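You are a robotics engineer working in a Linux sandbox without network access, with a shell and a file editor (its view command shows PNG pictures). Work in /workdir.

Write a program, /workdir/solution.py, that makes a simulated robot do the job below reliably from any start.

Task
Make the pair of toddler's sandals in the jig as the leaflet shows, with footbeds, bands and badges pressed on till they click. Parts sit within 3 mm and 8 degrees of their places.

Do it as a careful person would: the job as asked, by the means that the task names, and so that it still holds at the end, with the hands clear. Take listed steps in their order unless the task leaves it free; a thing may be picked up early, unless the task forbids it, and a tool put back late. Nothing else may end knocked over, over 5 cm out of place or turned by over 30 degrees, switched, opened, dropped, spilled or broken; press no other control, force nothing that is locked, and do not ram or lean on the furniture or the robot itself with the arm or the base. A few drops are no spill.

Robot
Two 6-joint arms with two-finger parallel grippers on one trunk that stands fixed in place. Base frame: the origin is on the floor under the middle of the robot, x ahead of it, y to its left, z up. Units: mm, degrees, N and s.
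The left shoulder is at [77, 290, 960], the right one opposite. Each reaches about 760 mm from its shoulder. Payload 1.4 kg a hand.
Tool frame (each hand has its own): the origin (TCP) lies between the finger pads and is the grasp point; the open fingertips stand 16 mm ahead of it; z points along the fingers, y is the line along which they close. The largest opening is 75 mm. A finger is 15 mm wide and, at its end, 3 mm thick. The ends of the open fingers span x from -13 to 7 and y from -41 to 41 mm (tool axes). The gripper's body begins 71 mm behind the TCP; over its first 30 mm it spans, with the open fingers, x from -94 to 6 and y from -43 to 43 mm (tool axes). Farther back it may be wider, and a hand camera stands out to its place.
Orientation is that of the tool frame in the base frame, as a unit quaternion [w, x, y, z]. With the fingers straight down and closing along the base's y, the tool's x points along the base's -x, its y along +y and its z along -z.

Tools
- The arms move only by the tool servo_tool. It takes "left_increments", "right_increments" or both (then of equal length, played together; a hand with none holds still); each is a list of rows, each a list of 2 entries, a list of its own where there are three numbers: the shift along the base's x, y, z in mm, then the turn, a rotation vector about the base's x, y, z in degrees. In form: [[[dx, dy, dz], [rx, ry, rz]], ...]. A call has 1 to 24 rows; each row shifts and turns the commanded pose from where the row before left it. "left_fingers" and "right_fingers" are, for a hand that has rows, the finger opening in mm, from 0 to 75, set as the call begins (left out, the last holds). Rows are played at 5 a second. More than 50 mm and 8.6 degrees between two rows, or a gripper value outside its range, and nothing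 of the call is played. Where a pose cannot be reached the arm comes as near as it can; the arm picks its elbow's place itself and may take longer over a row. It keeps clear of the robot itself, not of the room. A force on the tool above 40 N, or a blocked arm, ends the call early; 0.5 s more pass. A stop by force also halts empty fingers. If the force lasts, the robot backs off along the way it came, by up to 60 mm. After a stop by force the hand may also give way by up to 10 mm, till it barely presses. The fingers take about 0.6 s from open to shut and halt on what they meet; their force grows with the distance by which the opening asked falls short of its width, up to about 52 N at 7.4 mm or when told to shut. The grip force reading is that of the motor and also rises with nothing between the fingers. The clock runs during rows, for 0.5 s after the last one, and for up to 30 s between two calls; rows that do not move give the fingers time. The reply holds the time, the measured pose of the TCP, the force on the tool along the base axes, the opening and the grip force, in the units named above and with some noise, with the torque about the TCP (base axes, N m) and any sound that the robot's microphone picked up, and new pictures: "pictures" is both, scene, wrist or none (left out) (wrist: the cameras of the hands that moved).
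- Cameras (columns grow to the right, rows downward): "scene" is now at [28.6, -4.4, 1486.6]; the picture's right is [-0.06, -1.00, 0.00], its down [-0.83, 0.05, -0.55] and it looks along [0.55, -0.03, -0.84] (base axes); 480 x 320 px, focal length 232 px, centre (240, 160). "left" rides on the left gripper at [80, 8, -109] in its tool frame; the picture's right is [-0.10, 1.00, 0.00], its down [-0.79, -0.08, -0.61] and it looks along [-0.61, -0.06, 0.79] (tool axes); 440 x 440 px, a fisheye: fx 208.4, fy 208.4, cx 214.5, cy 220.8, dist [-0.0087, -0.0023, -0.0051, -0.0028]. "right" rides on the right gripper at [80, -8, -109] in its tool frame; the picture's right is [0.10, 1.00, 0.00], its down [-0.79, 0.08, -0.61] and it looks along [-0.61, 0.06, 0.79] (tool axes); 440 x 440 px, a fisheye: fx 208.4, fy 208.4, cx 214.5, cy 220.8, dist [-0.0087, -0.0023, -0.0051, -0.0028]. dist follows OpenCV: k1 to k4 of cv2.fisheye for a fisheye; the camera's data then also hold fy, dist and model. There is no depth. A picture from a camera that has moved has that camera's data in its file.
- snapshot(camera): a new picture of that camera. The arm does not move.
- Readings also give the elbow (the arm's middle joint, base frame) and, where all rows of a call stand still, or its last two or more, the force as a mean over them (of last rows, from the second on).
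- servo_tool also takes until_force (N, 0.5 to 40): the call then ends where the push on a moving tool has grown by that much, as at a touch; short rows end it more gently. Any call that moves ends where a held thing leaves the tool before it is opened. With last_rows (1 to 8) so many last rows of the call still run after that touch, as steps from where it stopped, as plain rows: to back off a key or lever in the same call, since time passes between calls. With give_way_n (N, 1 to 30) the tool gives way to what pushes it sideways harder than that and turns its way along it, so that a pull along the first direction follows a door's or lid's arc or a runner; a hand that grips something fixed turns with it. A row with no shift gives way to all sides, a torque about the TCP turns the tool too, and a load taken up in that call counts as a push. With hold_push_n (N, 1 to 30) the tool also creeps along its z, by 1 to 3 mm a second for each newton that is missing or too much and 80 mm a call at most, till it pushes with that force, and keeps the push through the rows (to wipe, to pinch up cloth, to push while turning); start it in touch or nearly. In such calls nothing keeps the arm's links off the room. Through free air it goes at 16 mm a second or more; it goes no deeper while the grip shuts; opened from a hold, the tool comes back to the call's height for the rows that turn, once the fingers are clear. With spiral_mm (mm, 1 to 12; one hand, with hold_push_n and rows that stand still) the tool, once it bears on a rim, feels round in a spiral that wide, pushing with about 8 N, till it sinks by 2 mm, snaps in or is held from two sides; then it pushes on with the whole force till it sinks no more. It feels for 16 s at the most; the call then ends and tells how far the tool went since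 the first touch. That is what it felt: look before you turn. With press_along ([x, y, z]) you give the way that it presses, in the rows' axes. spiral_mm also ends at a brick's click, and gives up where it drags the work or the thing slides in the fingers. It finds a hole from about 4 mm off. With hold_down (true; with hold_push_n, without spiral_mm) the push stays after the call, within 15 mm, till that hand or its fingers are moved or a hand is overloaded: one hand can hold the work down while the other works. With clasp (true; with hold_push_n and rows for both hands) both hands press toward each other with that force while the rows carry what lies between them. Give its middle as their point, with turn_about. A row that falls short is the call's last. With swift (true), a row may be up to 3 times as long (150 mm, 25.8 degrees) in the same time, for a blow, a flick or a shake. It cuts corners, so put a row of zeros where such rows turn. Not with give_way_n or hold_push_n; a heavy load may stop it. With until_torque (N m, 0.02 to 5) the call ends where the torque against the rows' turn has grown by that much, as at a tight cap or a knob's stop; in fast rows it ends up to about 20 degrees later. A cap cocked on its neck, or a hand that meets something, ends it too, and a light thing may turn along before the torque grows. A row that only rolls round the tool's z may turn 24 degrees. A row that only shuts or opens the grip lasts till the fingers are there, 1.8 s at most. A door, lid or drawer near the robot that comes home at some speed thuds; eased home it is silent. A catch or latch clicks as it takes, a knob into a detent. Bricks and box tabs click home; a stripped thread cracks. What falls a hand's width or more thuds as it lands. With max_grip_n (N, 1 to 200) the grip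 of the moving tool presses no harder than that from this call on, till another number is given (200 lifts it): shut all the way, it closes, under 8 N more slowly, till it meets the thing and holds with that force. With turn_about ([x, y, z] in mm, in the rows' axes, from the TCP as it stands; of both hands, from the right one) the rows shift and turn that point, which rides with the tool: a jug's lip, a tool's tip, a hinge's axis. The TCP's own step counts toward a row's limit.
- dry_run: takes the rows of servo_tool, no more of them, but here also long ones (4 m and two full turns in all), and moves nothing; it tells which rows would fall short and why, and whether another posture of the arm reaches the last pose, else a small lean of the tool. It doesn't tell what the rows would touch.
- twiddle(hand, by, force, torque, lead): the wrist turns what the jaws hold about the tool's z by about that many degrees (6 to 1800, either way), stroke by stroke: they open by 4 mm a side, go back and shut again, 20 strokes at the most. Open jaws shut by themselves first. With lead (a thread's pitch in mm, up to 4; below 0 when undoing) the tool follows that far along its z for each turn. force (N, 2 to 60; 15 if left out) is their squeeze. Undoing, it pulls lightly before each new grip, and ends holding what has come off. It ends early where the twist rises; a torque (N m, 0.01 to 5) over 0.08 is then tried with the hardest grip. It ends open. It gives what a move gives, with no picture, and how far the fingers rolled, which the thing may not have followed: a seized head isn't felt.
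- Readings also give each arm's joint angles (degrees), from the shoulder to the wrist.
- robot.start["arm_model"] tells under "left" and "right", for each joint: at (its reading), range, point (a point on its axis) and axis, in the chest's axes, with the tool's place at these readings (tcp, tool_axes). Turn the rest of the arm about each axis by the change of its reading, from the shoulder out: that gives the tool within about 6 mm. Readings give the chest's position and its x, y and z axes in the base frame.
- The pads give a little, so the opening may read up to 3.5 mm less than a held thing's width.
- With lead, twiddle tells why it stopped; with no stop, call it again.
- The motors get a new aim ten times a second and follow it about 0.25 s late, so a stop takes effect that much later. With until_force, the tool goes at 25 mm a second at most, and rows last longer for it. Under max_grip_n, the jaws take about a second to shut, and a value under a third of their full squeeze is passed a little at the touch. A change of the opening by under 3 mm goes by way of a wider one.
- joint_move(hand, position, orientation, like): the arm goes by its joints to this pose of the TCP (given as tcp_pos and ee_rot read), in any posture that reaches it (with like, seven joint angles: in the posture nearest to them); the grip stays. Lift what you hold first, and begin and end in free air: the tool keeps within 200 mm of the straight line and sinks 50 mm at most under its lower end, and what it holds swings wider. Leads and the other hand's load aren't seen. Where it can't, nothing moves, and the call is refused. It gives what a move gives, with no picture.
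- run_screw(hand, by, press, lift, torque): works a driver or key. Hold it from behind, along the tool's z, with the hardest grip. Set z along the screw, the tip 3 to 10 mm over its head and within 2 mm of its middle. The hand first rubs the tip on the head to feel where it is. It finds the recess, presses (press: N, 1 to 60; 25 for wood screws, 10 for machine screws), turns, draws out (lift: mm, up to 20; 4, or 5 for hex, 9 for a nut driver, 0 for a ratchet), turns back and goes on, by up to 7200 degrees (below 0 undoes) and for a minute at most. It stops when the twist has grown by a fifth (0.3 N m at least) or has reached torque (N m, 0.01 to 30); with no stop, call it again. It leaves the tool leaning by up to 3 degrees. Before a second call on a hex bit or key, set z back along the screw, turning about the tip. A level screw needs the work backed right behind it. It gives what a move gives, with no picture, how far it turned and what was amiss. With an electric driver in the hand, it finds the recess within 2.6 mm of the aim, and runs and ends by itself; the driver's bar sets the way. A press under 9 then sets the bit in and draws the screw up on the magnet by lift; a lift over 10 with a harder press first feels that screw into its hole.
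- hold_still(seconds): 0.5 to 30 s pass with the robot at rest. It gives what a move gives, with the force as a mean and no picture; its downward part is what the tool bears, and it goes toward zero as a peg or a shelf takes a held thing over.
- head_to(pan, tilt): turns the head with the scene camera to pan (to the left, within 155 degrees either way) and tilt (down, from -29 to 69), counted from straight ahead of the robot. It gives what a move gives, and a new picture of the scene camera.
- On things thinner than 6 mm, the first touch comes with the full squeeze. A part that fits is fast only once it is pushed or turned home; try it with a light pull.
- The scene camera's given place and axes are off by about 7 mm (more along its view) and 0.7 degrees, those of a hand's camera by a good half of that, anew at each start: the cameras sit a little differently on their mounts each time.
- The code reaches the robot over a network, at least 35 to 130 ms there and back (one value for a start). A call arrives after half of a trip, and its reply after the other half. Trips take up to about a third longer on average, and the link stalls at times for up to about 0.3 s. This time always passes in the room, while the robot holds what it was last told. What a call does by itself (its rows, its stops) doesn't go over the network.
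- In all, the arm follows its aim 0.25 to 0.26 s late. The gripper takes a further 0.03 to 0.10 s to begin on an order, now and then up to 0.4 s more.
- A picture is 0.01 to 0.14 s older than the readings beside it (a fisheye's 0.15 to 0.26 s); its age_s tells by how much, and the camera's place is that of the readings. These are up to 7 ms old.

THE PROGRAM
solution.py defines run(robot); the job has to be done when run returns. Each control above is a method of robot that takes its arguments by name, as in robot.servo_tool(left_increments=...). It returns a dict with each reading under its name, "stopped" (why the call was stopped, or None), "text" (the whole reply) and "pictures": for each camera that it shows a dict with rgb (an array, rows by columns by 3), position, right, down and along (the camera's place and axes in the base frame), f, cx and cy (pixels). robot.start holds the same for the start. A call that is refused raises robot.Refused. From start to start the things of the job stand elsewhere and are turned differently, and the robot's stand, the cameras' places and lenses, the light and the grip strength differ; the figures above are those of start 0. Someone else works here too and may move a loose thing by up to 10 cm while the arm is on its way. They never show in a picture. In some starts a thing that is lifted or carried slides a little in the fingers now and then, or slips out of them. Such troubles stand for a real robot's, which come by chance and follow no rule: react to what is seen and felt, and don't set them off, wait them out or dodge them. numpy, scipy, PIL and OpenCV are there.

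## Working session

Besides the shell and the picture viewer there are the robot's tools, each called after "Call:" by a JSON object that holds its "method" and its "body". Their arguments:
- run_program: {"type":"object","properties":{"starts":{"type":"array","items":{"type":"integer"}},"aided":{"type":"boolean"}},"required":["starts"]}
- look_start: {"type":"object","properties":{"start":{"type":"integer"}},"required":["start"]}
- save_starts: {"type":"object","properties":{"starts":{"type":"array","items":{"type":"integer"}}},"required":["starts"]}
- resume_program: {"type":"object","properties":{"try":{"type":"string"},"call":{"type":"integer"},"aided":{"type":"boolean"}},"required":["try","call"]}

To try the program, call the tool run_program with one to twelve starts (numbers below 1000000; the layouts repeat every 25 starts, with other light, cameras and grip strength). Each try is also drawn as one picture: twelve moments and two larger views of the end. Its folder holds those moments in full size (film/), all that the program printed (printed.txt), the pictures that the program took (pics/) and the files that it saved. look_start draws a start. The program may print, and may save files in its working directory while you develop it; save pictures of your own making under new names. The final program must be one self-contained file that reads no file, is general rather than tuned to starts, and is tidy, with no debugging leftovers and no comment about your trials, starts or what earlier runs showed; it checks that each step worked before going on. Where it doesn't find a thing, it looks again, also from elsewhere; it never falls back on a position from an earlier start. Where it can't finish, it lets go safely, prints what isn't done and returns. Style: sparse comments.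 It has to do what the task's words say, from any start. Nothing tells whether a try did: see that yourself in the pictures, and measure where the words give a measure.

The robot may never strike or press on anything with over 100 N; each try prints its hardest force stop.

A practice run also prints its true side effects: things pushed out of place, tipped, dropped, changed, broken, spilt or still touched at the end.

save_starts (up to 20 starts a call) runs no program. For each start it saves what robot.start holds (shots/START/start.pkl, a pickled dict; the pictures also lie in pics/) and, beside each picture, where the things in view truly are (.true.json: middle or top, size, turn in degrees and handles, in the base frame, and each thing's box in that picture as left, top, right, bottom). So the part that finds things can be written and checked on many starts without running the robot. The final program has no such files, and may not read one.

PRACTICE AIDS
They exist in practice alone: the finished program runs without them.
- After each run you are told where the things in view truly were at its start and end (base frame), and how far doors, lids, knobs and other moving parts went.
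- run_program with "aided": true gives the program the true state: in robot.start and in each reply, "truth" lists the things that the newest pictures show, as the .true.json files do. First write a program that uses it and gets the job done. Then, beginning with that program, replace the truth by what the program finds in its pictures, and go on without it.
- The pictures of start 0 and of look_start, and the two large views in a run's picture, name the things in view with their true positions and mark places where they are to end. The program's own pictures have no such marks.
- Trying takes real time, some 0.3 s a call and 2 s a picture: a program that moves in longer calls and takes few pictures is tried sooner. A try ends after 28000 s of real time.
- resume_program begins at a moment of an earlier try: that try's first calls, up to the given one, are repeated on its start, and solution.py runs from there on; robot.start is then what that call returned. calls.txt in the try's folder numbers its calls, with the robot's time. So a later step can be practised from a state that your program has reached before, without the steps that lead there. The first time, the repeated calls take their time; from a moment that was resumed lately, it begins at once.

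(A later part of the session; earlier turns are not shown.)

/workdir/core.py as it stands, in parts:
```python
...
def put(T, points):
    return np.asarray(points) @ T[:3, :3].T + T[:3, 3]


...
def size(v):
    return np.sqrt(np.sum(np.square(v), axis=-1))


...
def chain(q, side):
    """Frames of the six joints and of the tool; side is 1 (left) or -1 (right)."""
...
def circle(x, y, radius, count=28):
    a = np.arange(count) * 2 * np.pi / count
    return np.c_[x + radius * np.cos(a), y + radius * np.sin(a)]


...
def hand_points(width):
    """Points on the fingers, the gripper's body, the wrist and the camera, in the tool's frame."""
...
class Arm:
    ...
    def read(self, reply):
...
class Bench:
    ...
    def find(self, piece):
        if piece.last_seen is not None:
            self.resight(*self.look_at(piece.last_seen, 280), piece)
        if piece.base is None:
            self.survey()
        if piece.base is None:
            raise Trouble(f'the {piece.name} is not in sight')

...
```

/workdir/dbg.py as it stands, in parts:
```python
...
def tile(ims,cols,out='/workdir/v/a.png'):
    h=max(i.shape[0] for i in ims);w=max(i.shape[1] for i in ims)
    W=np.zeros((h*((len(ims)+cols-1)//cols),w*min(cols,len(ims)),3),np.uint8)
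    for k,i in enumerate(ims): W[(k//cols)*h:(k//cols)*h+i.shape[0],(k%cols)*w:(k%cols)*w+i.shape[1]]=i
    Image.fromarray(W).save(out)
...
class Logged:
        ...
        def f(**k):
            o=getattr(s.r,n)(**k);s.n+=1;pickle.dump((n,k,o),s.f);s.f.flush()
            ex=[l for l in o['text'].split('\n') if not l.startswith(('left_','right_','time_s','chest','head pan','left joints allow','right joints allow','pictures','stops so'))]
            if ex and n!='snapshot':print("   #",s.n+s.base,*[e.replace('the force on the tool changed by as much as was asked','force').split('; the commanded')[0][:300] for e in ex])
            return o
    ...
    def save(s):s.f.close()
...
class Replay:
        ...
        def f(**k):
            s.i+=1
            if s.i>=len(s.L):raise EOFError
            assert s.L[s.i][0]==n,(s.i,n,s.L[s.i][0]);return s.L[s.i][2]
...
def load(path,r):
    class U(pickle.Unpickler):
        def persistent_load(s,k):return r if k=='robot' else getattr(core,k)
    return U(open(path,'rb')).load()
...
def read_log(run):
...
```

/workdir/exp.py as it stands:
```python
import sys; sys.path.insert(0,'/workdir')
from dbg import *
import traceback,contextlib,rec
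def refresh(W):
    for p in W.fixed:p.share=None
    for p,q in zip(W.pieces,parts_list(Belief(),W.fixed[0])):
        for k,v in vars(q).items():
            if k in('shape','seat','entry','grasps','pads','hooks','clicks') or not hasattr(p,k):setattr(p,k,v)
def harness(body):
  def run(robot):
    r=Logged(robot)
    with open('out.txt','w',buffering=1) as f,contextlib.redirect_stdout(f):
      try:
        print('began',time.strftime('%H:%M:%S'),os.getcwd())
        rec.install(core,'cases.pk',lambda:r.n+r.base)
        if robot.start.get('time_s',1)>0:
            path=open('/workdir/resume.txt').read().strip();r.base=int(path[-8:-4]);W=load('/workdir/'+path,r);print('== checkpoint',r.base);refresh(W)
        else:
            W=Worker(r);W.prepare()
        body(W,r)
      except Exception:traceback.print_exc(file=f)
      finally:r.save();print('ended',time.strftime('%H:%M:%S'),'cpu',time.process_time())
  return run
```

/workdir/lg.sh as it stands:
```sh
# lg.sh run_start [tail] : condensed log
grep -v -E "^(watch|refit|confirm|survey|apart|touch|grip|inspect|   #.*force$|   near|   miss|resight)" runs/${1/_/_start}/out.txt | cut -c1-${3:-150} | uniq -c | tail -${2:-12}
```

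```bash
cd /workdir; python3 - <<'E'
import re
s=open('runs/026_start163/printed.txt').read()
for l in s.split('\n'):
    if l.startswith('{'):
        l=re.sub(r"'truth': \[.*\]","",l)
        print(l[:1500]);print()
E
tail -30 runs/026_start163/printed.txt | cut -c1-300; ls runs/026_start163; cat calls.py show.py t42.py
```

```text
{'stopped': None, 'text': 'every row is in reach', 'every row is in reach': '', , 'pictures': {}}

{'stopped': None, 'text': "right hand would fall short: row 1 (row 1: the arm can't take that pose from this posture; short by 442.0 mm and 0.0 degrees; no clear posture reaches the last pose from here)", 'right hand would fall short': "row 1 (row 1: the arm can't take that pose from this posture; short by 442.0 mm and 0.0 degrees; no clear posture reaches the last pose from here)", , 'pictures': {}}

{'stopped': None, 'text': 'every row is in reach', 'every row is in reach': '', 'truth': [{'name': 'left sandal sole', 'centre': [492.0, 11.0, 764.0], 'size': [78.0, 173.0, 25.0], 'yaw': -90.0, 'tilt': 0, 'foot_top_z': [752.0, 777.0]}, {'name': 'heel cushion', 'centre': [437.0, 11.0, 771.0], 'size':
{'stopped': None, 'text': "right hand would fall short: row 1 (row 1: the arm can't take that pose from this posture; short by 442.0 mm and 0.0 degrees; no clear posture reaches the last pose from here)", 'right hand would fall short': "row 1 (row 1: the arm can't take that pose from this posture; s
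relax 725.0 [519.8, -108.3, 803.9] [0.134, 0.007, 0.991, 0.019] [-3.2, -1.5, 8.4] [-0.05, -0.18, -0.02] None None []
time_s: 725.0
left_tcp_pos: [264.1, 343.4, 1023.2]
left_ee_rot: [0.032, -0.118, 0.992, -0.013]
left_force: [0.5, 0.3, 0.1]
left_mean force: [-0.22, 0.18, -0.03]
left_torque: [0.01, -0.02, 0.0]
left_width: 75.1
left_gripper_force: 0.1
left_joint angles: [-13.6, -6.7, 0.0, 100.6, 82.6, 88.1, 0.0]
left_elbow: [50.0, 297.1, 1222.0]
right_tcp_pos: [519.8, -108.3, 803.9]
right_ee_rot: [0.134, 0.007, 0.991, 0.019]
right_force: [-3.2, -1.5, 8.4]
right_mean force: [1.36, 0.45, 9.24]
right_torque: [-0.05, -0.18, -0.02]
right_width: 67.5
right_gripper_force: 60.1
right_joint angles: [21.9, 53.5, 0.0, 66.3, 45.1, 93.7, 22.2]
right_elbow: [275.0, -212.9, 1117.1]
right joints allow a turn about the tool's z of: [90.0, -140.0]
chest position: [-0.0, -0.1, 960.2]
chest axes: [[1.0, 0.0, 0.0002], [0.0, 1.0, 0.0], [-0.0002, 0.0, 1.0]]
head pan, tilt: [-0.3, 59.9]
stops so far: 1, the hardest at 50 N
relax 727.2 [519.8, -108.3, 803.9] [0.134, 0.007, 0.991, 0.019] [-2.0, -1.4, 8.6] [-0.07, -0.14, 0.01] None None []
open 729.2 [521.1, -108.4, 806.0] [0.137, 0.007, 0.99, 0.019] [-0.2, -0.4, 0.4] [-0.01, 0.0, 0.01] None None []
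up 730.5 [513.1, -110.8, 825.4] [0.116, 0.005, 0.993, 0.014] [-0.8, -1.0, -1.1] [-0.04, -0.04, -0.01] None None []
calls.txt
film
film.png
printed.txt
solution.py
import sys,glob
sys.path.insert(0,'/workdir')
from dbg import *
np.set_printoptions(precision=1,suppress=True,linewidth=220)
L,base=read_log(sys.argv[1])
for i in range(int(sys.argv[2]),int(sys.argv[3])+1):
    n,k,o=L[i-base]
    if n!='servo_tool':print(i,n);continue
    a='left' if 'left_increments' in k else 'right';R=np.array([r[0]+r[1] for r in k[a+'_increments']])
    print(i,a[0],len(R),R.sum(0),{x:y for x,y in k.items() if 'incr' not in x and x!='press_along'},'->',o[a+'_tcp_pos'],'q',np.array(o[a+'_joint angles'])[[0,1,3,4,5,6]],'F',o[a+'_force'],'w',o[a+'_width'],o.get('heard') or '',(o['stopped'] or '')[:18])
import sys,pickle,glob,cv2,numpy as np
from PIL import Image
# show.py run from to [cols] [zoom] [half]
from dbg import read_log
L,base=read_log(sys.argv[1])
a,b=int(sys.argv[2]),int(sys.argv[3]);cols,k,h=[float(x) for x in (sys.argv[4:]+['4','2','100'][len(sys.argv[4:]):])];h=int(h);cols=int(cols)
ims=[]
for i,(n,kw,r) in enumerate(L):
    if a<=i+base<=b and n in('snapshot','head_to') and i:
        for c,p in r['pictures'].items():
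            im=p['rgb']
            if c!='scene':im=im[::-1,::-1][max(225-h,0):225+h,max(222-h,0):222+h]
            im=cv2.resize(np.ascontiguousarray(im),None,fx=k,fy=k,interpolation=cv2.INTER_CUBIC);cv2.putText(im,f'{i+base} {c[0]}',(4,18),0,.6,(255,255,0),2);ims.append(im)
H=max(i.shape[0] for i in ims);Wd=max(i.shape[1] for i in ims)
W=np.zeros((H*((len(ims)+cols-1)//cols),Wd*min(cols,len(ims)),3),np.uint8)
for j,i in enumerate(ims): W[(j//cols)*H:(j//cols)*H+i.shape[0],(j%cols)*Wd:(j%cols)*Wd+i.shape[1]]=i
Image.fromarray(W).save('v/a.png')
import glob,re,sys,collections,numpy as np
S=collections.defaultdict(lambda:[0,0])
for f in sorted(sum([glob.glob(f'runs/{r}_start*/out.txt') for r in sys.argv[1:]],[])):
    name=None;seq=[]
    def flush():
        global seq
        if seq:
            k=name.split()[-1];S[k][0]+=1
            if len(seq)>1:S[k][1]+=1;print(f[5:17].replace('start',''),name,lean,'|',' | '.join(seq)[:230])
        seq=[]
    for l in open(f):
        m=re.match(r'plan (.*) (left|right) (-?\d+) ',l)
        if m:flush();name,lean=m[1],m[2][0]+m[3]
        m=re.match(r'   miss \[([^\]]*)\] (\S+) \[[^\]]*\] (-?\d+)',l)
        if m:e=np.array(m[1].split(),float);seq.append(f'{e[0]:.1f},{e[1]:.1f} p{float(m[2]):.1f} t{e[4]:.0f} c{m[3]}')
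    flush()
print(dict(S))
```

```bash
cd /workdir; python3 t42.py 024 025
```

```text
024_130 left sole r34 | 0.7,-0.2 p3.0 t-1 c0 | 1.2,-0.4 p-0.9 t-0 c0
024_130 left low band l34 | 2.7,1.8 p4.8 t-1 c0 | 5.5,2.5 p3.4 t-7 c0 | 6.2,3.0 p3.0 t-7 c0 | 5.9,1.2 p2.5 t-7 c0 | 2.5,-0.8 p8.6 t-0 c0 | 2.0,0.5 p8.8 t-8 c0 | -0.8,3.5 p-4.9 t-0 c0 | -0.5,3.0 p-4.3 t-0 c0 | 3.4,0.1 p5.7 t-1 c0 | 5.8,1.3 p4.4 t-6 c0 | 6.4,2
024_130 left low band l34 | 2.0,0.8 p5.2 t-1 c0 | 4.5,1.4 p3.3 t-5 c0 | 5.4,1.7 p2.4 t-5 c0 | 5.2,-0.2 p2.4 t-5 c0 | 4.2,-0.4 p13.5 t-1 c0 | 1.0,-3.5 p9.9 t-6 c0 | -1.4,3.6 p-5.0 t-0 c0 | -1.3,3.0 p-4.6 t-0 c0 | 4.0,0.7 p6.0 t-1 c0 | 6.2,3.2 p3.5 t-5 c0 | 8.
024_130 left low band l34 | 5.1,1.1 p17.8 t-1 c0 | 2.7,-2.7 p17.6 t-1 c0 | 2.2,3.3 p14.4 t-1 c0 | -0.3,1.3 p14.5 t0 c0 | 6.0,1.1 p17.8 t-2 c0 | 3.0,-1.1 p15.6 t-2 c0 | 0.4,1.8 p14.1 t-0 c0 | 0.6,1.5 p14.1 t-0 c0 | 2.8,-0.9 p16.8 t-1 c0 | 3.4,2.0 p15.5 t-5 c0
024_130 left low band l34 | 4.1,0.7 p16.4 t-1 c0 | 3.9,0.2 p14.8 t-4 c0 | 2.8,3.7 p12.6 t-1 c0 | 2.3,1.7 p12.2 t-0 c0 | 3.9,-0.8 p16.6 t-1 c0 | 1.8,-2.2 p16.4 t-5 c0 | 1.5,3.1 p11.9 t-0 c0 | 2.7,1.7 p12.7 t-1 c0 | 3.4,-1.1 p15.7 t-1 c0 | 3.9,-1.9 p14.9 t-6 c
024_130 left low band l34 | 12.8,-12.0 p-2.2 t-3 c0 | 9.8,-12.5 p-14.5 t-9 c0 | 11.0,-12.4 p-15.4 t-9 c0 | 12.0,-14.3 p-15.8 t-9 c0 | -1.2,-0.3 p-18.7 t1 c0 | 3.3,-0.8 p-23.5 t-7 c0 | 5.0,1.5 p-25.7 t-8 c0 | 5.0,-0.1 p-25.7 t-8 c0
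024_130 left low band l34 | -2.3,1.4 p-7.0 t0 c0 | 0.9,4.2 p-22.6 t-4 c0 | 0.9,4.4 p-23.7 t-4 c0 | 1.1,3.9 p-23.9 t-4 c0 | -0.7,1.4 p-17.4 t0 c0 | 1.4,1.0 p-23.5 t-8 c0 | 2.9,3.3 p-25.2 t-9 c0 | 2.6,2.1 p-25.4 t-9 c0
024_130 left low band l34 | -0.9,0.5 p-15.0 t0 c0 | 0.8,3.6 p-22.7 t-5 c0 | 1.7,4.1 p-23.7 t-5 c0 | 1.6,3.7 p-24.1 t-5 c0 | 0.8,0.9 p-17.2 t-0 c0 | 2.0,-0.1 p-23.5 t-9 c0 | 4.0,2.5 p-25.3 t-10 c0 | 3.8,1.4 p-26.3 t-9 c0
024_134 right low band r12 | -2.8,0.1 p9.9 t0 c0 | -0.5,0.7 p-1.1 t2 c1
024_135 left light module l12 | -0.9,0.8 p10.7 t0 c0 | -1.9,0.8 p10.9 t-1 c0 | -1.5,0.7 p13.0 t-0 c0 | -1.6,0.4 p12.8 t-1 c0 | -0.0,-0.3 p13.8 t-0 c0 | -0.3,0.1 p14.0 t-1 c0
024_135 left squeaker l12 | 1.4,0.1 p8.0 t-0 c0 | -0.3,0.3 p0.4 t-1 c0
024_144 left footbed l12 | 0.8,-0.9 p8.4 t-0 c0 | -1.0,-0.3 p1.0 t-0 c1
024_144 right low band r12 | 2.2,0.9 p10.3 t-0 c0 | -0.2,0.7 p-1.6 t1 c1
024_149 right sole r20 | 0.7,-0.4 p3.0 t-1 c0 | 0.4,-0.7 p0.0 t0 c0
025_150 left squeaker l34 | 3.4,-1.4 p7.5 t-1 c0 | 0.6,-0.1 p-1.6 t-1 c0
025_155 left sole r34 | 0.3,-0.5 p3.2 t-1 c0 | 0.2,-0.2 p-0.5 t0 c0
025_155 right high band r20 | -0.8,-0.4 p9.6 t0 c0 | 0.8,0.6 p-2.0 t0 c1
025_158 left heel cushion l49 | 0.0,-0.8 p5.9 t-0 c0 | -0.4,-0.5 p1.7 t-3 c0
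025_158 left high band l28 | -0.0,1.7 p9.8 t-0 c0 | 2.3,1.1 p-1.1 t-1 c1
025_158 right high band r12 | -0.4,0.2 p10.1 t0 c0 | 1.6,0.1 p-1.7 t-1 c1
025_160 left star badge l4 | -0.1,-0.6 p0.4 t0 c0 | -0.3,-0.6 p0.0 t0 c0
025_161 right light module r45 | 0.7,0.5 p4.3 t-1 c0 | -1.4,3.0 p4.8 t-8 c0
025_163 right low band r12 | -1.8,0.2 p10.4 t0 c0 | -0.9,-0.1 p-2.4 t-1 c0 | -1.1,-0.3 p-3.6 t-1 c0 | -1.1,-0.4 p-4.0 t-1 c0
025_168 left sole r20 | -0.3,-1.4 p3.6 t0 c0 | 0.4,-2.1 p4.9 t-1 c0 | 0.5,-0.1 p1.9 t0 c0
025_168 left light module l28 | 1.1,-1.1 p8.5 t-1 c0 | 1.5,-0.4 p8.3 t-5 c0
025_168 left heel cushion l40 | 0.8,-0.9 p6.6 t-0 c0 | -0.9,0.8 p0.8 t-1 c0
025_174 left light module l49 | -0.7,0.7 p6.2 t-0 c0 | -0.7,1.8 p0.7 t-0 c0
025_174 left heel cushion l45 | -0.7,-0.6 p5.2 t-0 c0 | -1.9,-0.2 p-0.1 t-1 c0
025_174 left footbed l34 | -0.2,1.6 p4.5 t0 c0 | 1.2,3.2 p1.0 t-0 c1
025_174 left star badge l40 | 0.3,0.2 p1.5 t-0 c0 | 1.3,1.5 p1.0 t-0 c0
025_174 right flower badge r28 | 1.0,-0.2 p1.2 t-0 c0 | 0.9,-0.2 p0.2 t-0 c0
{'sole': [44, 4], 'module': [41, 4], 'squeaker': [35, 2], 'cushion': [35, 3], 'footbed': [34, 2], 'band': [63, 13], 'badge': [21, 3]}
```

```bash
cd /workdir; cat t32.py; bash lg.sh 025_171 8; OMP_NUM_THREADS=1 python3 t32.py 025_171 338 "right high band" 2>&1 | tail -30
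```

```text
"""t32.py run ck piece: why can't it be planned (real state)"""
from dbg import *
from exp import refresh
from t29 import draw
import time
L,base=read_log(sys.argv[1]);W=load(f'{read_log.dir}/ck_{int(sys.argv[2]):04d}.pkl',Fake(None));refresh(W)
p=[p for p in W.pieces if p.name==sys.argv[3].replace('_',' ')][0]
tile([draw(W,p)],1);print(p.centre(),heading(p.pose()))
for label,where,th in(('take',p.pose(),W.around(p)),('give',p.goal(),W.things(p.stack()))):
  for arm in W.arms:
    out=[]
    for g in p.grasps:
        for k,tw in enumerate(p.shape.twins()[:2]):
            T=where@tw@g.T
            if arm.reaches(T,1) and arm.reaches(lifted(T,55),1):out.append(f'{g.width:.0f}/{g.lean}/{k}:{W.room(T,g.opening,th):.0f},{W.cost(arm,T,g.opening,th):.1f}')
    print(label,arm.name,*out)
t=time.time();print(W.plan(p),time.time()-t)
      1 plan right low band right 20 69 5 False
      1 == checkpoint 317 left high band
      1 plan left high band left 12 60 5 False
      1 == checkpoint 338 right high band
     18 the right high band is out of reach
      1 GAVE UP that step keeps failing
      1 == checkpoint 375 end
      1 ended 00:57:02 cpu 59.362990385
[ 753.09 -184.58  769.  ] 143.0
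take left
take right 28/61/1:12,inf
give left 60/20/0:15,0.9 28/20/1:3,2.5 60/28/0:18,0.6 28/28/1:3,2.1 28/28/1:3,2.1 60/34/0:20,0.6 28/34/1:3,2.0 28/34/1:3,2.1 60/40/0:21,0.6 28/40/1:3,2.0 28/40/1:3,2.1 60/45/0:21,0.6 28/45/1:3,2.1 28/45/1:3,2.0 60/49/0:21,0.6 28/49/1:3,2.3 28/49/1:3,2.2 60/55/0:21,0.6 28/55/1:-6,inf 28/55/1:2,2.9 60/61/0:12,0.6 28/61/1:-7,inf 28/61/1:-3,inf
give right 60/12/0:12,0.8 28/12/0:3,2.2 28/12/0:3,2.2 60/20/0:15,0.6 28/20/0:3,2.0 28/20/0:3,2.0 28/4/0:2,inf 60/28/0:18,0.6 28/28/0:3,2.0 28/28/0:3,2.0 60/34/0:20,0.6 28/34/0:3,2.0 28/34/0:3,2.0 60/40/0:21,0.6 28/40/0:3,2.0 28/40/0:3,2.0 60/45/0:21,0.6 28/45/0:3,2.1 28/45/0:3,2.3 60/49/0:21,0.6 28/49/0:3,2.4 28/49/0:2,2.7 60/55/0:21,0.6 28/55/0:2,3.1 28/55/0:2,3.9 60/61/0:12,0.6 28/61/0:1,4.3 28/61/0:2,4.2
[] 0.053249359130859375
```

```bash
cd /workdir; grep -n "robot's body" runs/025_start168/out.txt | head -4 | cut -c1-330; grep -h "robot's body" runs/02[2-5]*/out.txt | wc -l;  grep -l "robot's body" runs/02[2-5]*/out.txt; python3 calls.py 025_150 69 76; grep -n "hardest\|# 73" runs/025_start150/out.txt | head -3; python3 calls.py 025_155 91 96; grep -n "# 94 " runs/025_start155/out.txt
```

```text
302:   # 415 right hand out of reach, approached as far as the arm can: row 2 (row 2: the arm would meet the robot's body; short by 17.0 mm and 0.0 degrees)
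307:   # 421 right hand out of reach, approached as far as the arm can: row 2 (row 2: the arm would meet the robot's body; short by 16.0 mm and 0.0 degrees)
312:   # 428 right hand out of reach, approached as far as the arm can: row 2 (row 2: the arm would meet the robot's body; short by 20.0 mm and 0.0 degrees)
317:   # 434 right hand out of reach, approached as far as the arm can: row 2 (row 2: the arm would meet the robot's body; short by 14.0 mm and 0.0 degrees)
18
runs/025_start168/out.txt
69 snapshot
70 l 5 [ 22.9 -64.   -8.  -15.   -6.6  -5.3] {'until_force': 14} -> [534.2, 78.8, 796.0] q [ 32.1  59.5  59.8  44.  119.9  28.7] F [-2.4, 3.3, 0.0] w 64.4  stopped in row 2 (
71 snapshot
72 l 6 [ 27.8 -72.2  -8.2 -17.3  -6.7  -5.7] {} -> [545.4, 71.5, 784.6] q [ 32.2  60.4  61.5  37.8 120.1  28.7] F [-8.9, 19.5, 9.1] w 64.4  
73 l 5 [ 16.6 -64.8   3.1 -15.3  -3.6  -6. ] {} -> [537.8, 87.3, 784.6] q [ 32.1  60.9  60.9  41.6 123.3  28.2] F [1.0, 0.9, 0.5] w 64.4  stopped in row 3 (
74 l 4 [ 0.  0. 30.  0.  0.  0.] {} -> [545.6, 70.8, 809.3] q [ 32.2  58.7  58.9  42.2 120.1  28.5] F [2.3, -1.1, -1.7] w 64.4  
75 l 12 [-49.7  69.2 -19.1 -11.   -9.7  53.1] {} -> [494.9, 136.3, 793.3] q [ 27.9  49.2  78.9  48.5 124.7  86.4] F [0.5, 0.5, 0.4] w 64.4  
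76 snapshot
36:   # 73 stopped in row 3 (left hand): the force on the tool passed its limit at 45 N (the readings are from after the stop)
91 r 3 [ -0.6  -0.1 -12.4  -0.1   0.1  -0.2] {'until_force': 14} -> [405.1, -252.1, 764.2] q [  -1.5   38.8  106.4   44.3   56.2 -101.4] F [-2.2, -0.1, 1.4] w 75.0  
92 r 1 [0. 0. 0. 0. 0. 0.] {'right_fingers': 0.0} -> [405.1, -251.1, 764.3] q [  -1.4   38.8  106.5   44.2   56.  -101.5] F [-1.7, -0.3, 1.6] w 64.4  
93 r 3 [ 0.  0. 22.  0.  0.  0.] {} -> [405.6, -251.5, 784.1] q [  -1.4   36.1  105.5   47.9   56.  -101.5] F [-0.1, -0.1, -1.7] w 64.4  
94 r 23 [108.5 310.7  18.5 -19.6 -23.1 -94.6] {} -> [445.5, -133.9, 829.3] q [ 33.7  58.   59.   71.9 120.4  13. ] F [4.2, 2.8, 1.5] w 64.4  stopped in row 17 
95 r 4 [ 0.  0. 30.  0.  0.  0.] {} -> [452.5, -121.8, 850.3] q [ 33.7  56.   56.   73.2 118.   13.1] F [2.7, 2.0, -0.9] w 64.4  
96 r 16 [ -45.2 -152.5  -62.9   15.1  -41.4  -71.3] {} -> [405.2, -272.3, 787.9] q [ 13.2  26.  121.   24.3 121.7  72. ] F [2.8, 1.7, -2.1] w 64.4  
41:   # 94 stopped in row 17 (right hand): the arm was blocked
```

```bash
cd /workdir; python3 calls.py 025_150 66 68; cat > t43.py <<'E'
from dbg import *
Q=[]
for d in sorted(glob.glob('runs/02[2-5]_start*')):
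    try:L,base=read_log(d.split('/')[1])
    except Exception as e:continue
    for i,(n,k,o) in enumerate(L):
        if n=='servo_tool':
            a='left' if 'left_increments' in k else 'right'
            q=np.array(o[a+'_joint angles'])[[0,1,3,4,5,6]]
            Q.append((*q,a=='left','blocked' in str(o['stopped']) or 'passed its' in str(o['stopped']),'body' in o['text']))
            if Q[-1][-2]:print(d[5:],i+base,a,q,o['stopped'][:70])
Q=np.array(Q);np.save('v/q.npy',Q)
im=np.full((560,1000,3),255,np.uint8)
for v in range(-120,121,30):cv2.line(im,(500+v*4,0),(500+v*4,559),(220,220,220))
for v in range(-60,61,10):cv2.line(im,(0,280-v*4),(999,280-v*4),(220,220,220));cv2.putText(im,str(v),(0,280-v*4),0,.4,(0,0,0))
for q in Q:cv2.circle(im,(int(500+q[5]*4),int(280-(q[4]-90)*4)),6 if q[7] else 1,(255,0,0) if q[7] else (0,0,255) if q[6] else (0,150,0),-1 if not q[7] else 2)
tile([im],1)
E
python3 t43.py
```

```text
66 l 1 [0. 0. 0. 0. 0. 0.] {'left_fingers': 0.0} -> [494.0, 176.3, 765.6] q [  8.7  55.   74.6  55.8  56.1 -98.9] F [-1.4, 1.2, -0.8] w 64.4  
67 l 3 [ 0.  0. 22.  0.  0.  0.] {} -> [494.1, 176.3, 787.0] q [  8.7  53.   73.2  59.4  56.1 -98.9] F [-0.1, 0.2, -1.0] w 64.4  
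68 l 22 [  67.4 -169.    20.4   12.2  -20.9  104.6] {} -> [538.6, 71.1, 798.5] q [ 32.1  60.   58.1  44.1 118.2  28.7] F [-5.6, 15.8, 2.4] w 64.4  
023_start100 63 left [ -8.2  44.8 126.  -46.2 106.  -85.1] stopped in row 3 (left hand): the force on the tool passed its limit a
023_start100 79 left [-22.6  46.2 133.1 -60.7  81.1  88.3] stopped in row 8 (left hand): the force on the tool passed its limit a
025_start150 73 left [ 32.1  60.9  60.9  41.6 123.3  28.2] stopped in row 3 (left hand): the force on the tool passed its limit a
025_start155 94 right [ 33.7  58.   59.   71.9 120.4  13. ] stopped in row 17 (right hand): the arm was blocked; the commanded pos
025_start163 81 left [ 34.5  54.5  70.9  60.1 113.1  34.9] stopped in row 4 (left hand): the force on the tool passed its limit a
```

View /workdir/v/a.png

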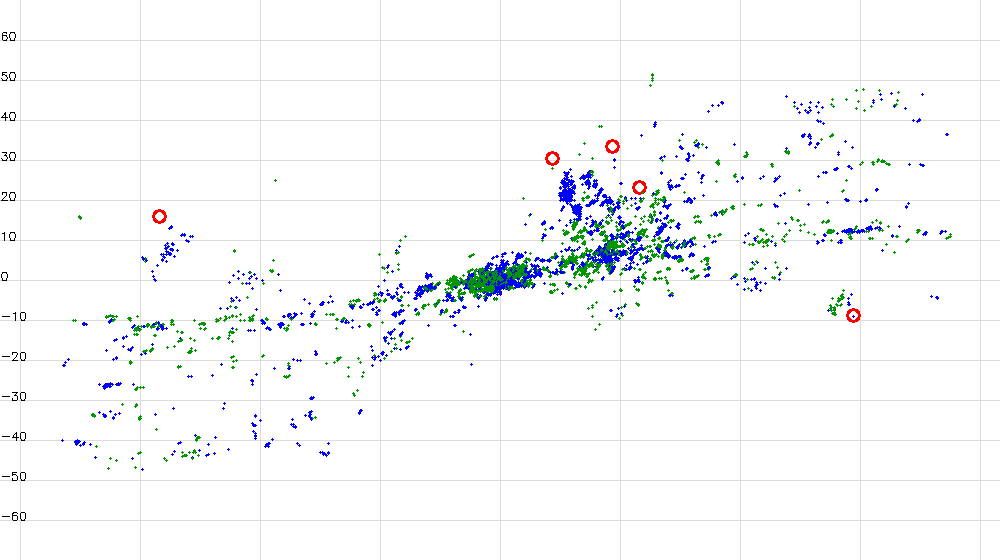

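```bash
cd /workdir; cat > t44.py <<'E'
from dbg import *
Q=np.load('v/q.npy')
ims=[]
for a,b in((0,1),(0,4)):
    im=np.full((480,560,3),255,np.uint8)
    o=0 if b==1 else 50
    for v in range(-60,61,10):cv2.line(im,(280+v*4,0),(280+v*4,479),(220,220,220));cv2.putText(im,str(v),(280+v*4,10),0,.4,(0,0,0))
    for v in range(-20,91,10):cv2.line(im,(0,380-v*4),(999,380-v*4),(220,220,220));cv2.putText(im,str(v+o),(0,380-v*4),0,.4,(0,0,0))
    for q in Q:cv2.circle(im,(int(280+q[a]*4),int(380-(q[b]-o)*4)),6 if q[7] else 1,(255,0,0) if q[7] else (0,0,255) if q[6] else (0,150,0),-1 if not q[7] else 2)
    ims.append(im)
tile(ims,2)
E
python3 t44.py; python3 calls.py 025_163 77 83; grep -n "^plan" runs/025_start150/out.txt | head -3;  grep -n "^plan" runs/025_start155/out.txt | head -5; grep -n "^plan" runs/025_start163/out.txt | head -4
```

```text
77 snapshot
78 l 5 [ 30.4 -64.1 -14.9 -15.6  -7.5  -1.3] {'until_force': 14} -> [432.3, 92.9, 801.1] q [ 33.8  54.8  66.4  62.5 110.3  33.8] F [-1.1, 0.6, 0.5] w 64.1  stopped in row 1 (
79 snapshot
80 l 6 [ 33.3 -73.1 -19.6 -17.8  -9.2  -1.7] {} -> [434.4, 87.3, 785.3] q [ 34.2  54.4  70.3  56.4 110.5  35.2] F [-2.6, 16.5, 9.9] w 64.1  
81 l 5 [ 31.3 -67.3  -3.9 -16.2  -6.8  -2.6] {} -> [422.3, 101.9, 787.8] q [ 34.5  54.5  70.9  60.1 113.1  34.9] F [-3.5, 4.4, 2.1] w 64.3  stopped in row 4 (
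82 l 4 [ 0.  0. 30.  0.  0.  0.] {} -> [433.6, 86.3, 810.0] q [ 34.3  52.   69.   60.  110.3  35. ] F [0.5, 0.0, -1.1] w 64.1  
83 l 10 [-30.   67.7 -24.8 -16.6  -6.7  -0.3] {} -> [403.5, 151.9, 784.6] q [ 23.9  30.6 112.3  22.1  97.8  25.9] F [2.1, -0.9, -2.1] w 64.1  
26:plan left sole left 34 64.5 5 False
42:plan left sole left 28 64.5 5 False
61:plan right sole right 28 64.5 5 False
27:plan left sole left 45 64.5 5 (array([ 411.34, -212.34,  740.  ]), np.float64(100.0))
36:plan left sole right 34 64.5 5 False
47:plan left sole right 34 64.5 5 False
71:plan right sole right 20 64.5 5 False
89:plan left light module left 34 30 5 False
18:plan left sole left 28 64.5 5 (array([413.38, 193.89, 740.  ]), np.float64(-120.00000000000001))
27:plan left sole left 20 64.5 5 False
43:plan left sole left 20 64.5 5 False
62:plan right sole right 12 64.5 5 False
```

View /workdir/v/a.png

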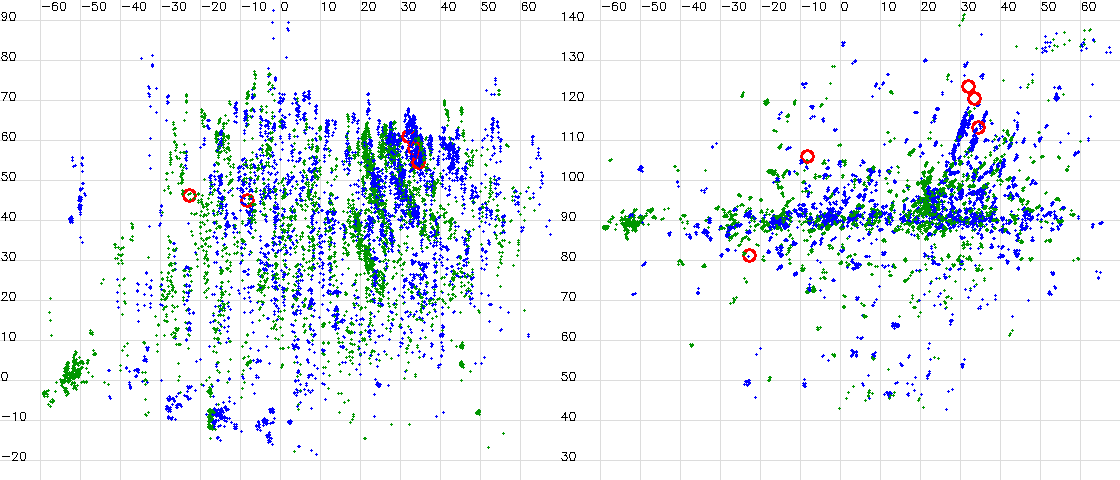

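```bash
cd /workdir; sed -n 26,42p runs/025_start150/out.txt | cut -c1-200; python3 - <<'E'
from dbg import *
ims=[]
for run,ii in(('025_150',(69,71)),('025_163',(77,79))):
    L,b=read_log(run)
    for i in ii:
        for c,p in L[i][2]['pictures'].items():ims.append(p['rgb'][::-1,::-1])
    print([(t['name'],t['centre'],t['yaw'],t.get('tilt')) for t in L[ii[0]][2]['truth'] if 'sole' in t['name']], L[ii[0]][2]['right_tcp_pos'])
tile(ims,4)
L,b=read_log('025_150');print(np.array([r[0]+r[1] for r in L[68][1]['left_increments']]));print(L[68][2]['text'][-400:])
E
```

```text
plan left sole left 34 64.5 5 False
apart left sole [(True, np.float64(0.914)), (False, np.float64(0.922))]
confirm left sole 0.97 [487.26 151.65 748.84] tint 0.74659586
confirm left sole 0.93 [487.21 151.51 748.79] tint 0.73335636
grip 64.4 64.5 [ 0.06  0.91 -1.13  0.22  0.39  0.08]
refit left sole 0.82 None [-1.13 -0.15 -1.21 -0.25  1.21 -0.24]
watch {'jig': 0.61, 'rim': np.float64(0.0)} [-0.12  0.2  -0.78 -0.05  0.17  0.14]
   # 70 stopped in row 2 (left hand): force
refit left sole 0.9 None [-1.12 -0.15 -1.19 -0.25  1.23 -0.23]
watch {'jig': 0.8, 'rim': 0.41} [-0.54  0.53 -1.07  0.12  0.08 -0.  ]
   # 73 stopped in row 3 (left hand): the force on the tool passed its limit at 45 N (the readings are from after the stop)
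the left arm met something
refit left sole 0.84 (3.5, -9) [-0.83 -0.15 -1.57 -0.06 -3.34 -0.62]
watch {'jig': 0.97, 'rim': None} [-0.04  0.22  0.02  0.1   0.06  0.07]
   # 78 stopped in row 8 (left hand): force
   # 79 stopped in row 7 (left hand): force
plan left sole left 28 64.5 5 FalseTraceback (most recent call last):
  File "<stdin>", line 7, in <module>
KeyError: 'right_tcp_pos'
```

View /workdir/v/a.png

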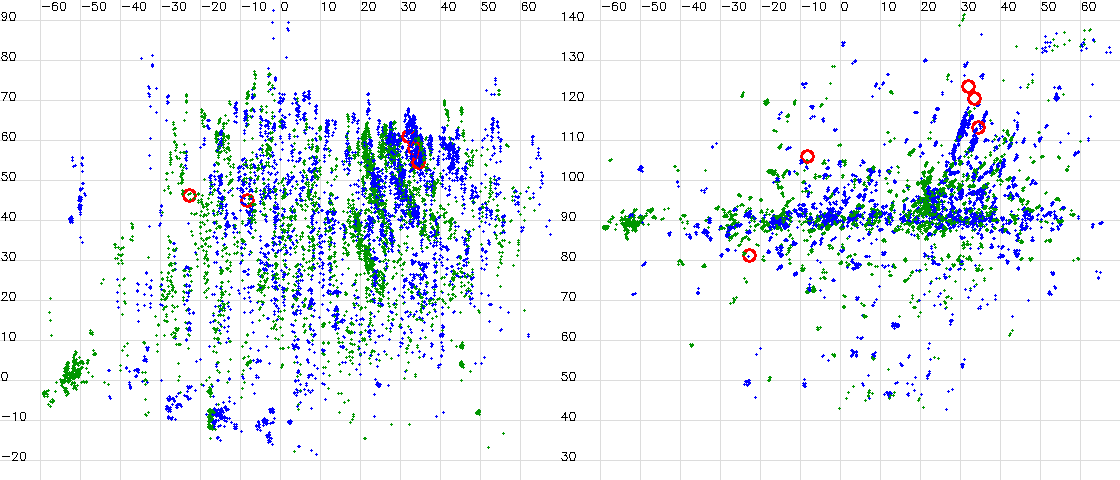

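```bash
cd /workdir; python3 - <<'E'
from dbg import *
ims=[]
for run,ii in(('025_150',(69,71)),('025_163',(77,79))):
    L,b=read_log(run)
    for i in ii:
        for c,p in L[i][2]['pictures'].items():ims.append(p['rgb'][::-1,::-1])
    print([(t['name'],t['centre'],t['yaw'],t.get('tilt')) for t in L[ii[0]][2]['truth'] if 'sole' in t['name']], L[ii[0]-1][2]['right_tcp_pos'],L[ii[0]-1][2]['left_elbow'])
tile(ims,4)
L,b=read_log('025_150');print(np.array([r[0]+r[1] for r in L[68][1]['left_increments']]));print(L[68][2]['text'][-400:])
E
```

```text
[('left sandal sole', [568.0, 88.0, 783.0], -85.0, 17), ('right sandal sole', [646.0, -227.0, 752.0], -88.0, 0)] [216.1, -509.7, 1020.6] [271.2, 168.0, 1092.0]
[('left sandal sole', [461.0, 90.0, 782.0], -88.0, 18), ('right sandal sole', [560.0, -213.0, 752.0], -85.0, 0)] [248.3, -533.0, 1018.1] [256.0, 169.0, 1112.0]
[[ -0.1    0.08  19.39  -0.01  -0.01   0.  ]
 [ -0.1    0.08  19.39  -0.01  -0.01   0.  ]
 [  3.63  -3.32   2.19   4.65   1.62   5.86]
 [  2.72  -2.99  -8.68   2.93   0.76   4.25]
 [  0.91  -1.04 -19.34   0.79   0.17   1.22]
 [  3.16  -4.25  -0.33   2.99   0.45   5.09]
 [  4.19  -6.72   6.72   3.44   0.1    6.95]
 [  4.28  -8.1    5.57   2.86  -0.42   7.19]
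 [  4.35  -9.44   3.97   2.25  -0.89   7.37]
 [  4.41 -10.7    2.19   1.63  -1.32   7.47]
 [  4.49 -11.86   0.34   1.01  -1.69   7.5 ]
 [  4.6  -12.88  -1.45   0.39  -2.01   7.48]
 [  4.72 -13.78  -2.77  -0.22  -2.29   7.41]
 [  4.86 -14.52  -4.21  -0.81  -2.51   7.29]
 [  4.99 -15.1   -5.45  -1.36  -2.7    7.14]
 [  5.11 -15.54  -6.39  -1.88  -2.86   6.96]
 [  4.81 -14.72  -5.66  -2.21  -2.77   6.28]
 [  3.46 -10.68  -0.8   -1.83  -2.06   4.42]
 [  2.28  -7.1    3.19  -1.34  -1.39   2.88]
 [  0.68  -6.43  12.51  -1.05  -1.06   1.83]
 [  0.     0.     0.     0.     0.     0.  ]
 [  0.     0.     0.     0.     0.     0.  ]]
e: [0.06, 0.03, 0.19]
right_torque: [-0.01, 0.0, -0.01]
right_width: 75.0
right_gripper_force: 0.1
right_joint angles: [-52.8, 0.0, 0.0, 94.5, 77.0, 88.9, -7.4]
right_elbow: [72.0, -316.1, 1223.9]
left joints allow a turn about the tool's z of: [150.0, -90.0]
chest position: [0.0, 0.3, 960.0]
chest axes: [[1.0, 0.0, 0.0001], [0.0, 1.0, -0.0003], [-0.0001, 0.0003, 1.0]]
head pan, tilt: [-7.7, 57.6]
```

View /workdir/v/a.png

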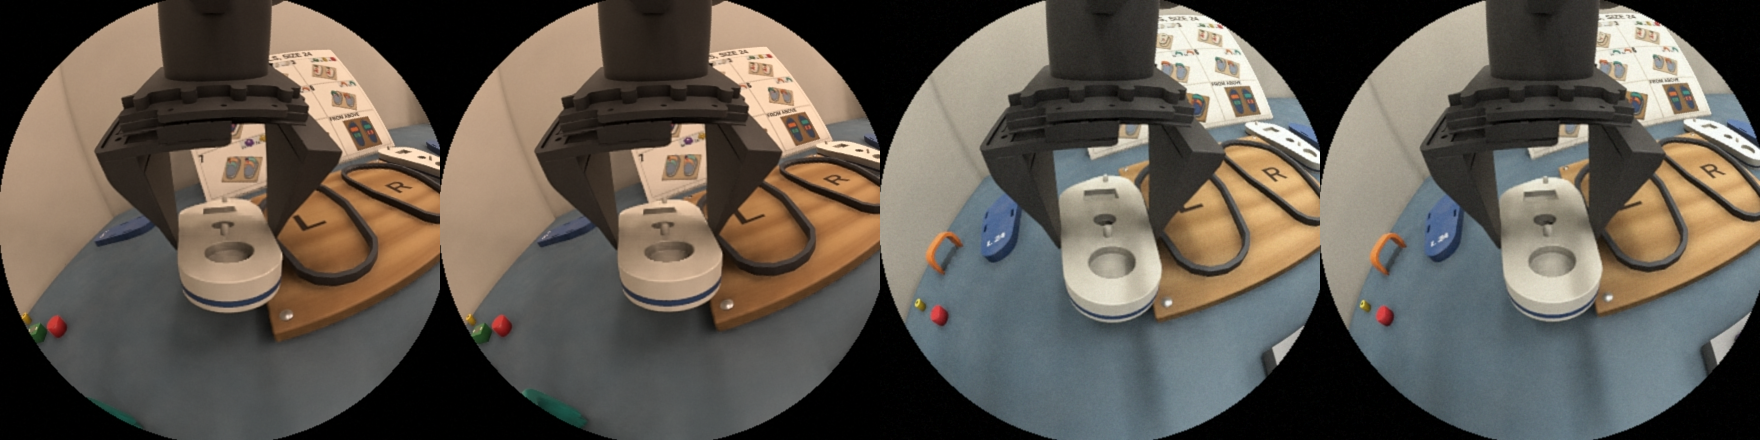

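```bash
cd /workdir; python3 calls.py 025_168 411 416; python3 - <<'E'
from dbg import *
L,b=read_log('025_168')
o=L[415][2];q=np.array(o['right_joint angles'])[[0,1,3,4,5,6]]
F=chain(q,-1);print([f[:3,3] for f in F]);T=F[-1];print(T)
P=put(T,hand_points(75));print('cam',put(T,(80,-8,-110)));d=np.maximum(P[:,0]-165,P[:,2]-858);k=np.argsort(d)[:5];print(P[k],hand_points(75)[k],d[k])
print(L[415][2]['text'][-700:-200])
E
cat t29.py | head -40
```

```text
411 snapshot
412 r 3 [ -1.2  -3.5 -21.3  -0.4  -0.3  -4.3] {'until_force': 14} -> [236.3, -348.9, 817.8] q [-17.9  -7.8 150.3  35.6 102.1  82.1] F [-0.9, 0.6, 1.4] w 74.9  
413 snapshot
414 r 3 [-0.9  2.1 -1.3  0.   0.   0.2] {} -> [234.9, -347.1, 816.1] q [-17.6  -7.8 150.8  35.3 102.1  82.5] F [-1.1, -0.1, 0.1] w 74.9  
415 r 4 [  0.2   0.4 -38.8   0.1  -0.    0.1] {'until_force': 14} -> [235.4, -345.5, 794.6] q [-17.1  -3.1 153.4  27.9 102.1  83. ] F [-0.7, -0.6, 0.9] w 74.9  
416 r 4 [ 0.  0. 30.  0.  0.  0.] {} -> [234.3, -344.8, 823.5] q [-17.   -9.7 150.2  37.8 102.1  83.4] F [-0.4, -0.8, -1.4] w 74.9  
[array([  60., -300.,  960.]), array([  79.12, -305.88,  960.  ]), array([  65.47, -301.68, 1223.61]), array([ 231.31, -352.7 , 1040.53]), array([ 233.53, -353.38,  966.56]), array([ 233.53, -353.38,  966.56]), array([ 235.87, -345.9 ,  794.72])]
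[[   0.18    0.98   -0.03  235.87]
 [   0.96   -0.18   -0.21 -345.9 ]
 [  -0.21    0.01   -0.98  794.72]
 [   0.      0.      0.      1.  ]]
cam [ 245.56 -244.52  885.23]
[[ 174.01 -323.95  843.22]
 [ 175.24 -317.22  841.74]
 [ 180.72 -395.43  873.66]
 [ 181.5  -327.88  831.54]
 [ 182.72 -321.15  830.06]] [[  0.  -64.5 -50. ]
 [  7.  -64.5 -50. ]
 [-74.  -45.  -65. ]
 [  0.  -56.5 -38. ]
 [  7.  -56.5 -38. ]] [ 9.01 10.24 15.72 16.5  17.72]
-3.3, -11.1, 0.0, 104.1, 78.8, 91.2, 9.2]
left_elbow: [28.8, 297.9, 1218.9]
right_tcp_pos: [235.4, -345.5, 794.6]
right_ee_rot: [0.07, 0.764, 0.637, -0.08]
right_force: [-0.7, -0.6, 0.9]
right_torque: [-0.01, 0.03, 0.01]
right_width: 74.9
right_gripper_force: 0.0
right_joint angles: [-17.1, -3.1, 0.0, 153.4, 27.9, 102.1, 83.0]
right_elbow: [65.2, -302.1, 1224.0]
right hand out of reach, approached as far as the arm can: row 2 (row 2: the arm would meet the robot's body; short by 17.0 mm and 0.0 
from plantest import *
def draw(W,hi=None,t=''):
    k=.5;im=np.full((int(800*k),int(1300*k),3),255,np.uint8);y0=W.jig[1,3]+600
    f=lambda P:np.int32(np.c_[(y0-P[:,1])*k,(850-P[:,0])*k])
    C={'orange':(255,120,0),'wood':(190,150,90),'yellow':(200,200,0),'red':(255,0,60),'teal':(0,180,170),'green':(0,200,0),'blue':(0,60,255),'purple':(170,0,255),'white':(190,190,190),'grey':(90,90,90)}
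    for sh,T in [(LEAFLET,W.leaflet)]+W.things([])[::-1]:
        cv2.fillConvexPoly(im,cv2.convexHull(f(put(T,sh.corners))),C[sh.colour])
    cv2.polylines(im,[f(put(W.jig,np.c_[box(25,-100,550,1240),np.zeros(4)]))],True,(0,0,0))
    for s in(1,-1):
        c=tuple(map(int,f(np.array([[60,300*s]]))[0]))
        for r in(70,482,682):cv2.circle(im,c,int(r*k),(200,200,255),1)
    if hi is not None:cv2.circle(im,tuple(map(int,f(hi.centre()[None])[0])),12,(255,0,0),1)
    cv2.putText(im,t,(4,18),0,.5,(0,0,0));return im
if __name__=='__main__':
  ims=[]
  for a in sys.argv[1:]:
    s,name=a.split(':');W=world(int(s));name=name.replace('_',' ')
    for p in W.pieces:
        if p.name==name:break
        p.locate(p.goal(),SEATED);p.done=True
    ims.append(draw(W,p,a));th=W.around(p);out=[]
    for arm in W.arms:
        best={}
        for g in p.grasps:
            for tw in p.shape.twins():
                T=p.pose()@tw@g.T
                if arm.reaches(T,5) and arm.reaches(lifted(T,55),5):
                    r=W.room(T,g.opening,th);best[g.width]=max(best.get(g.width,(-99,)),(round(float(r),1),g.lean,round(float(W.room(T,g.opening,[])),1)))
        out.append((arm.name,best))
    print(a,p.centre(),round(heading(p.pose())),out,'gives',len(W.holds(p,p.goal(),W.things(p.stack()))))
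  tile(ims,3)
```

```bash
cd /workdir
cat > t45.py <<'E'
from dbg import *
import re
for d in sorted(sum([glob.glob(f'runs/{r}_start*') for r in sys.argv[1:]],[])):
    if not os.path.exists(d+'/out.txt'):continue
    s=open(d+'/out.txt').read()
    if 'left the tool' not in s:continue
    L,base=read_log(d.split('/')[1])
    for i,(n,k,o) in enumerate(L):
        if n=='servo_tool' and 'left the tool' in str(o['stopped']):
            a='left' if 'left_increments' in k else 'right'
            j=max(j for j in range(i) if L[j][1].get(a+'_fingers')==0)
            name=re.findall(r'plan (.*?) (?:left|right) -?\d+ ',s[:s.find(f'# {i+base} ')])[-1]
            tcp=np.array(o[a+'_tcp_pos']);key=name.split()[-1]
            after=[t for m in L[i+1:i+8] for t in m[2].get('truth',[]) if key in t['name']]
            t=min(after,key=lambda t:size(np.array(t['centre'])-tcp),default=None)
            print(d[5:],i+base,name,'calls after grip',i-j,'dt',round(o['time_s']-L[j][2]['time_s'],1),o['stopped'][:18],'from',L[j][2][a+'_tcp_pos'],'tcp',tcp,t and (t['centre'],t['yaw'],t.get('tilt')))
E
python3 t45.py 02[0-5]; ls -d runs/02[1-5]* | wc -l
```

```text
021_start3 390 right high band calls after grip 2 dt 3.8 stopped in row 10  from [234.0, -217.8, 776.2] tcp [ 301.7 -191.9  892.9] ([475.0, -163.0, 796.0], 90.0, 0)
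022_start31 259 left footbed calls after grip 2 dt 3.8 stopped in row 10  from [614.6, 294.8, 763.4] tcp [567.7 154.9 783.5] ([620.0, 230.0, 747.0], -78.0, 0)
024_start134 60 left sole calls after grip 2 dt 3.5 stopped in row 8 ( from [388.5, 138.7, 762.9] tcp [422.3  26.9 789.9] ([433.0, 94.0, 752.0], -91.0, 0)
41
```

```bash
cd /workdir; grep -h -A14 -E "^plan (left star|right flower)" runs/02[45]_*/out.txt | grep -E "^plan .*badge|^grip|^   miss|^refit .*badge" | awk '/^plan/{printf "\n%s %s %s |",$3,$5,$6;n=0;next} /^grip/{printf " w%s |",$2;next} /^refit/{if(n++==0){sub(/.*\[/,"");printf " refit %s |",substr($0,1,18)};next} {printf " %s",substr($0,8,20)}' | head -30
```

```text
star right -5 | w19.0 | refit -0.11  0.49 -0.37  |  [-0.29  0.09  1.09 
flower right -5 | w21.0 | refit  0.52 -0.09  0.41  |  [ 0.49  0.34 -0.99 
star left 4 | w19.0 | refit -0.32  0.63  0.02  |  [ 0.47  0.05  0.11 
flower right 4 |
flower left 4 | w21.1 | refit -0.12  0.11 -0.01  |
flower left 20 |
flower left 20 |
flower left 20 |
flower left 20 |
flower left 20 |
flower left 20 |
flower left 20 |
flower left 20 |
flower left 20 |
flower left 20 |
flower left 20 |
flower left 20 |
flower left 20 |
flower left 20 |
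flower left 20 |
flower left 20 |
star right 4 | w19.2 | refit  0.03  0.24 -0.13  |  [-0.27 -0.62  0.48 
flower right 4 | w20.7 | refit  0.2  -0.01  0.14  |  [ 0.11  0.21  0.13 
star right 4 | w18.9 | refit  0.62  0.93 -1.73  |  [-0.21  0.05  0.96 
flower right 4 | w21.0 | refit -0.21 -0.08 -0.14  |  [ 0.21 -0.11 -0.76 
star right 20 | w19.0 | refit  0.06  0.34 -0.12  |  [ 0.3   0.05 -0.56 
flower right 4 | w20.9 | refit -0.   -0.09  0.02  |  [ 0.3   0.25 -0.57 
star left 40 | w18.9 | refit -0.34  0.23 -0.18  |  [ 3.43 -0.41  0.18 
flower right 28 | w20.9 | refit -0.02  0.06 -0.01  |  [ 0.15  0.25  1.25 
```

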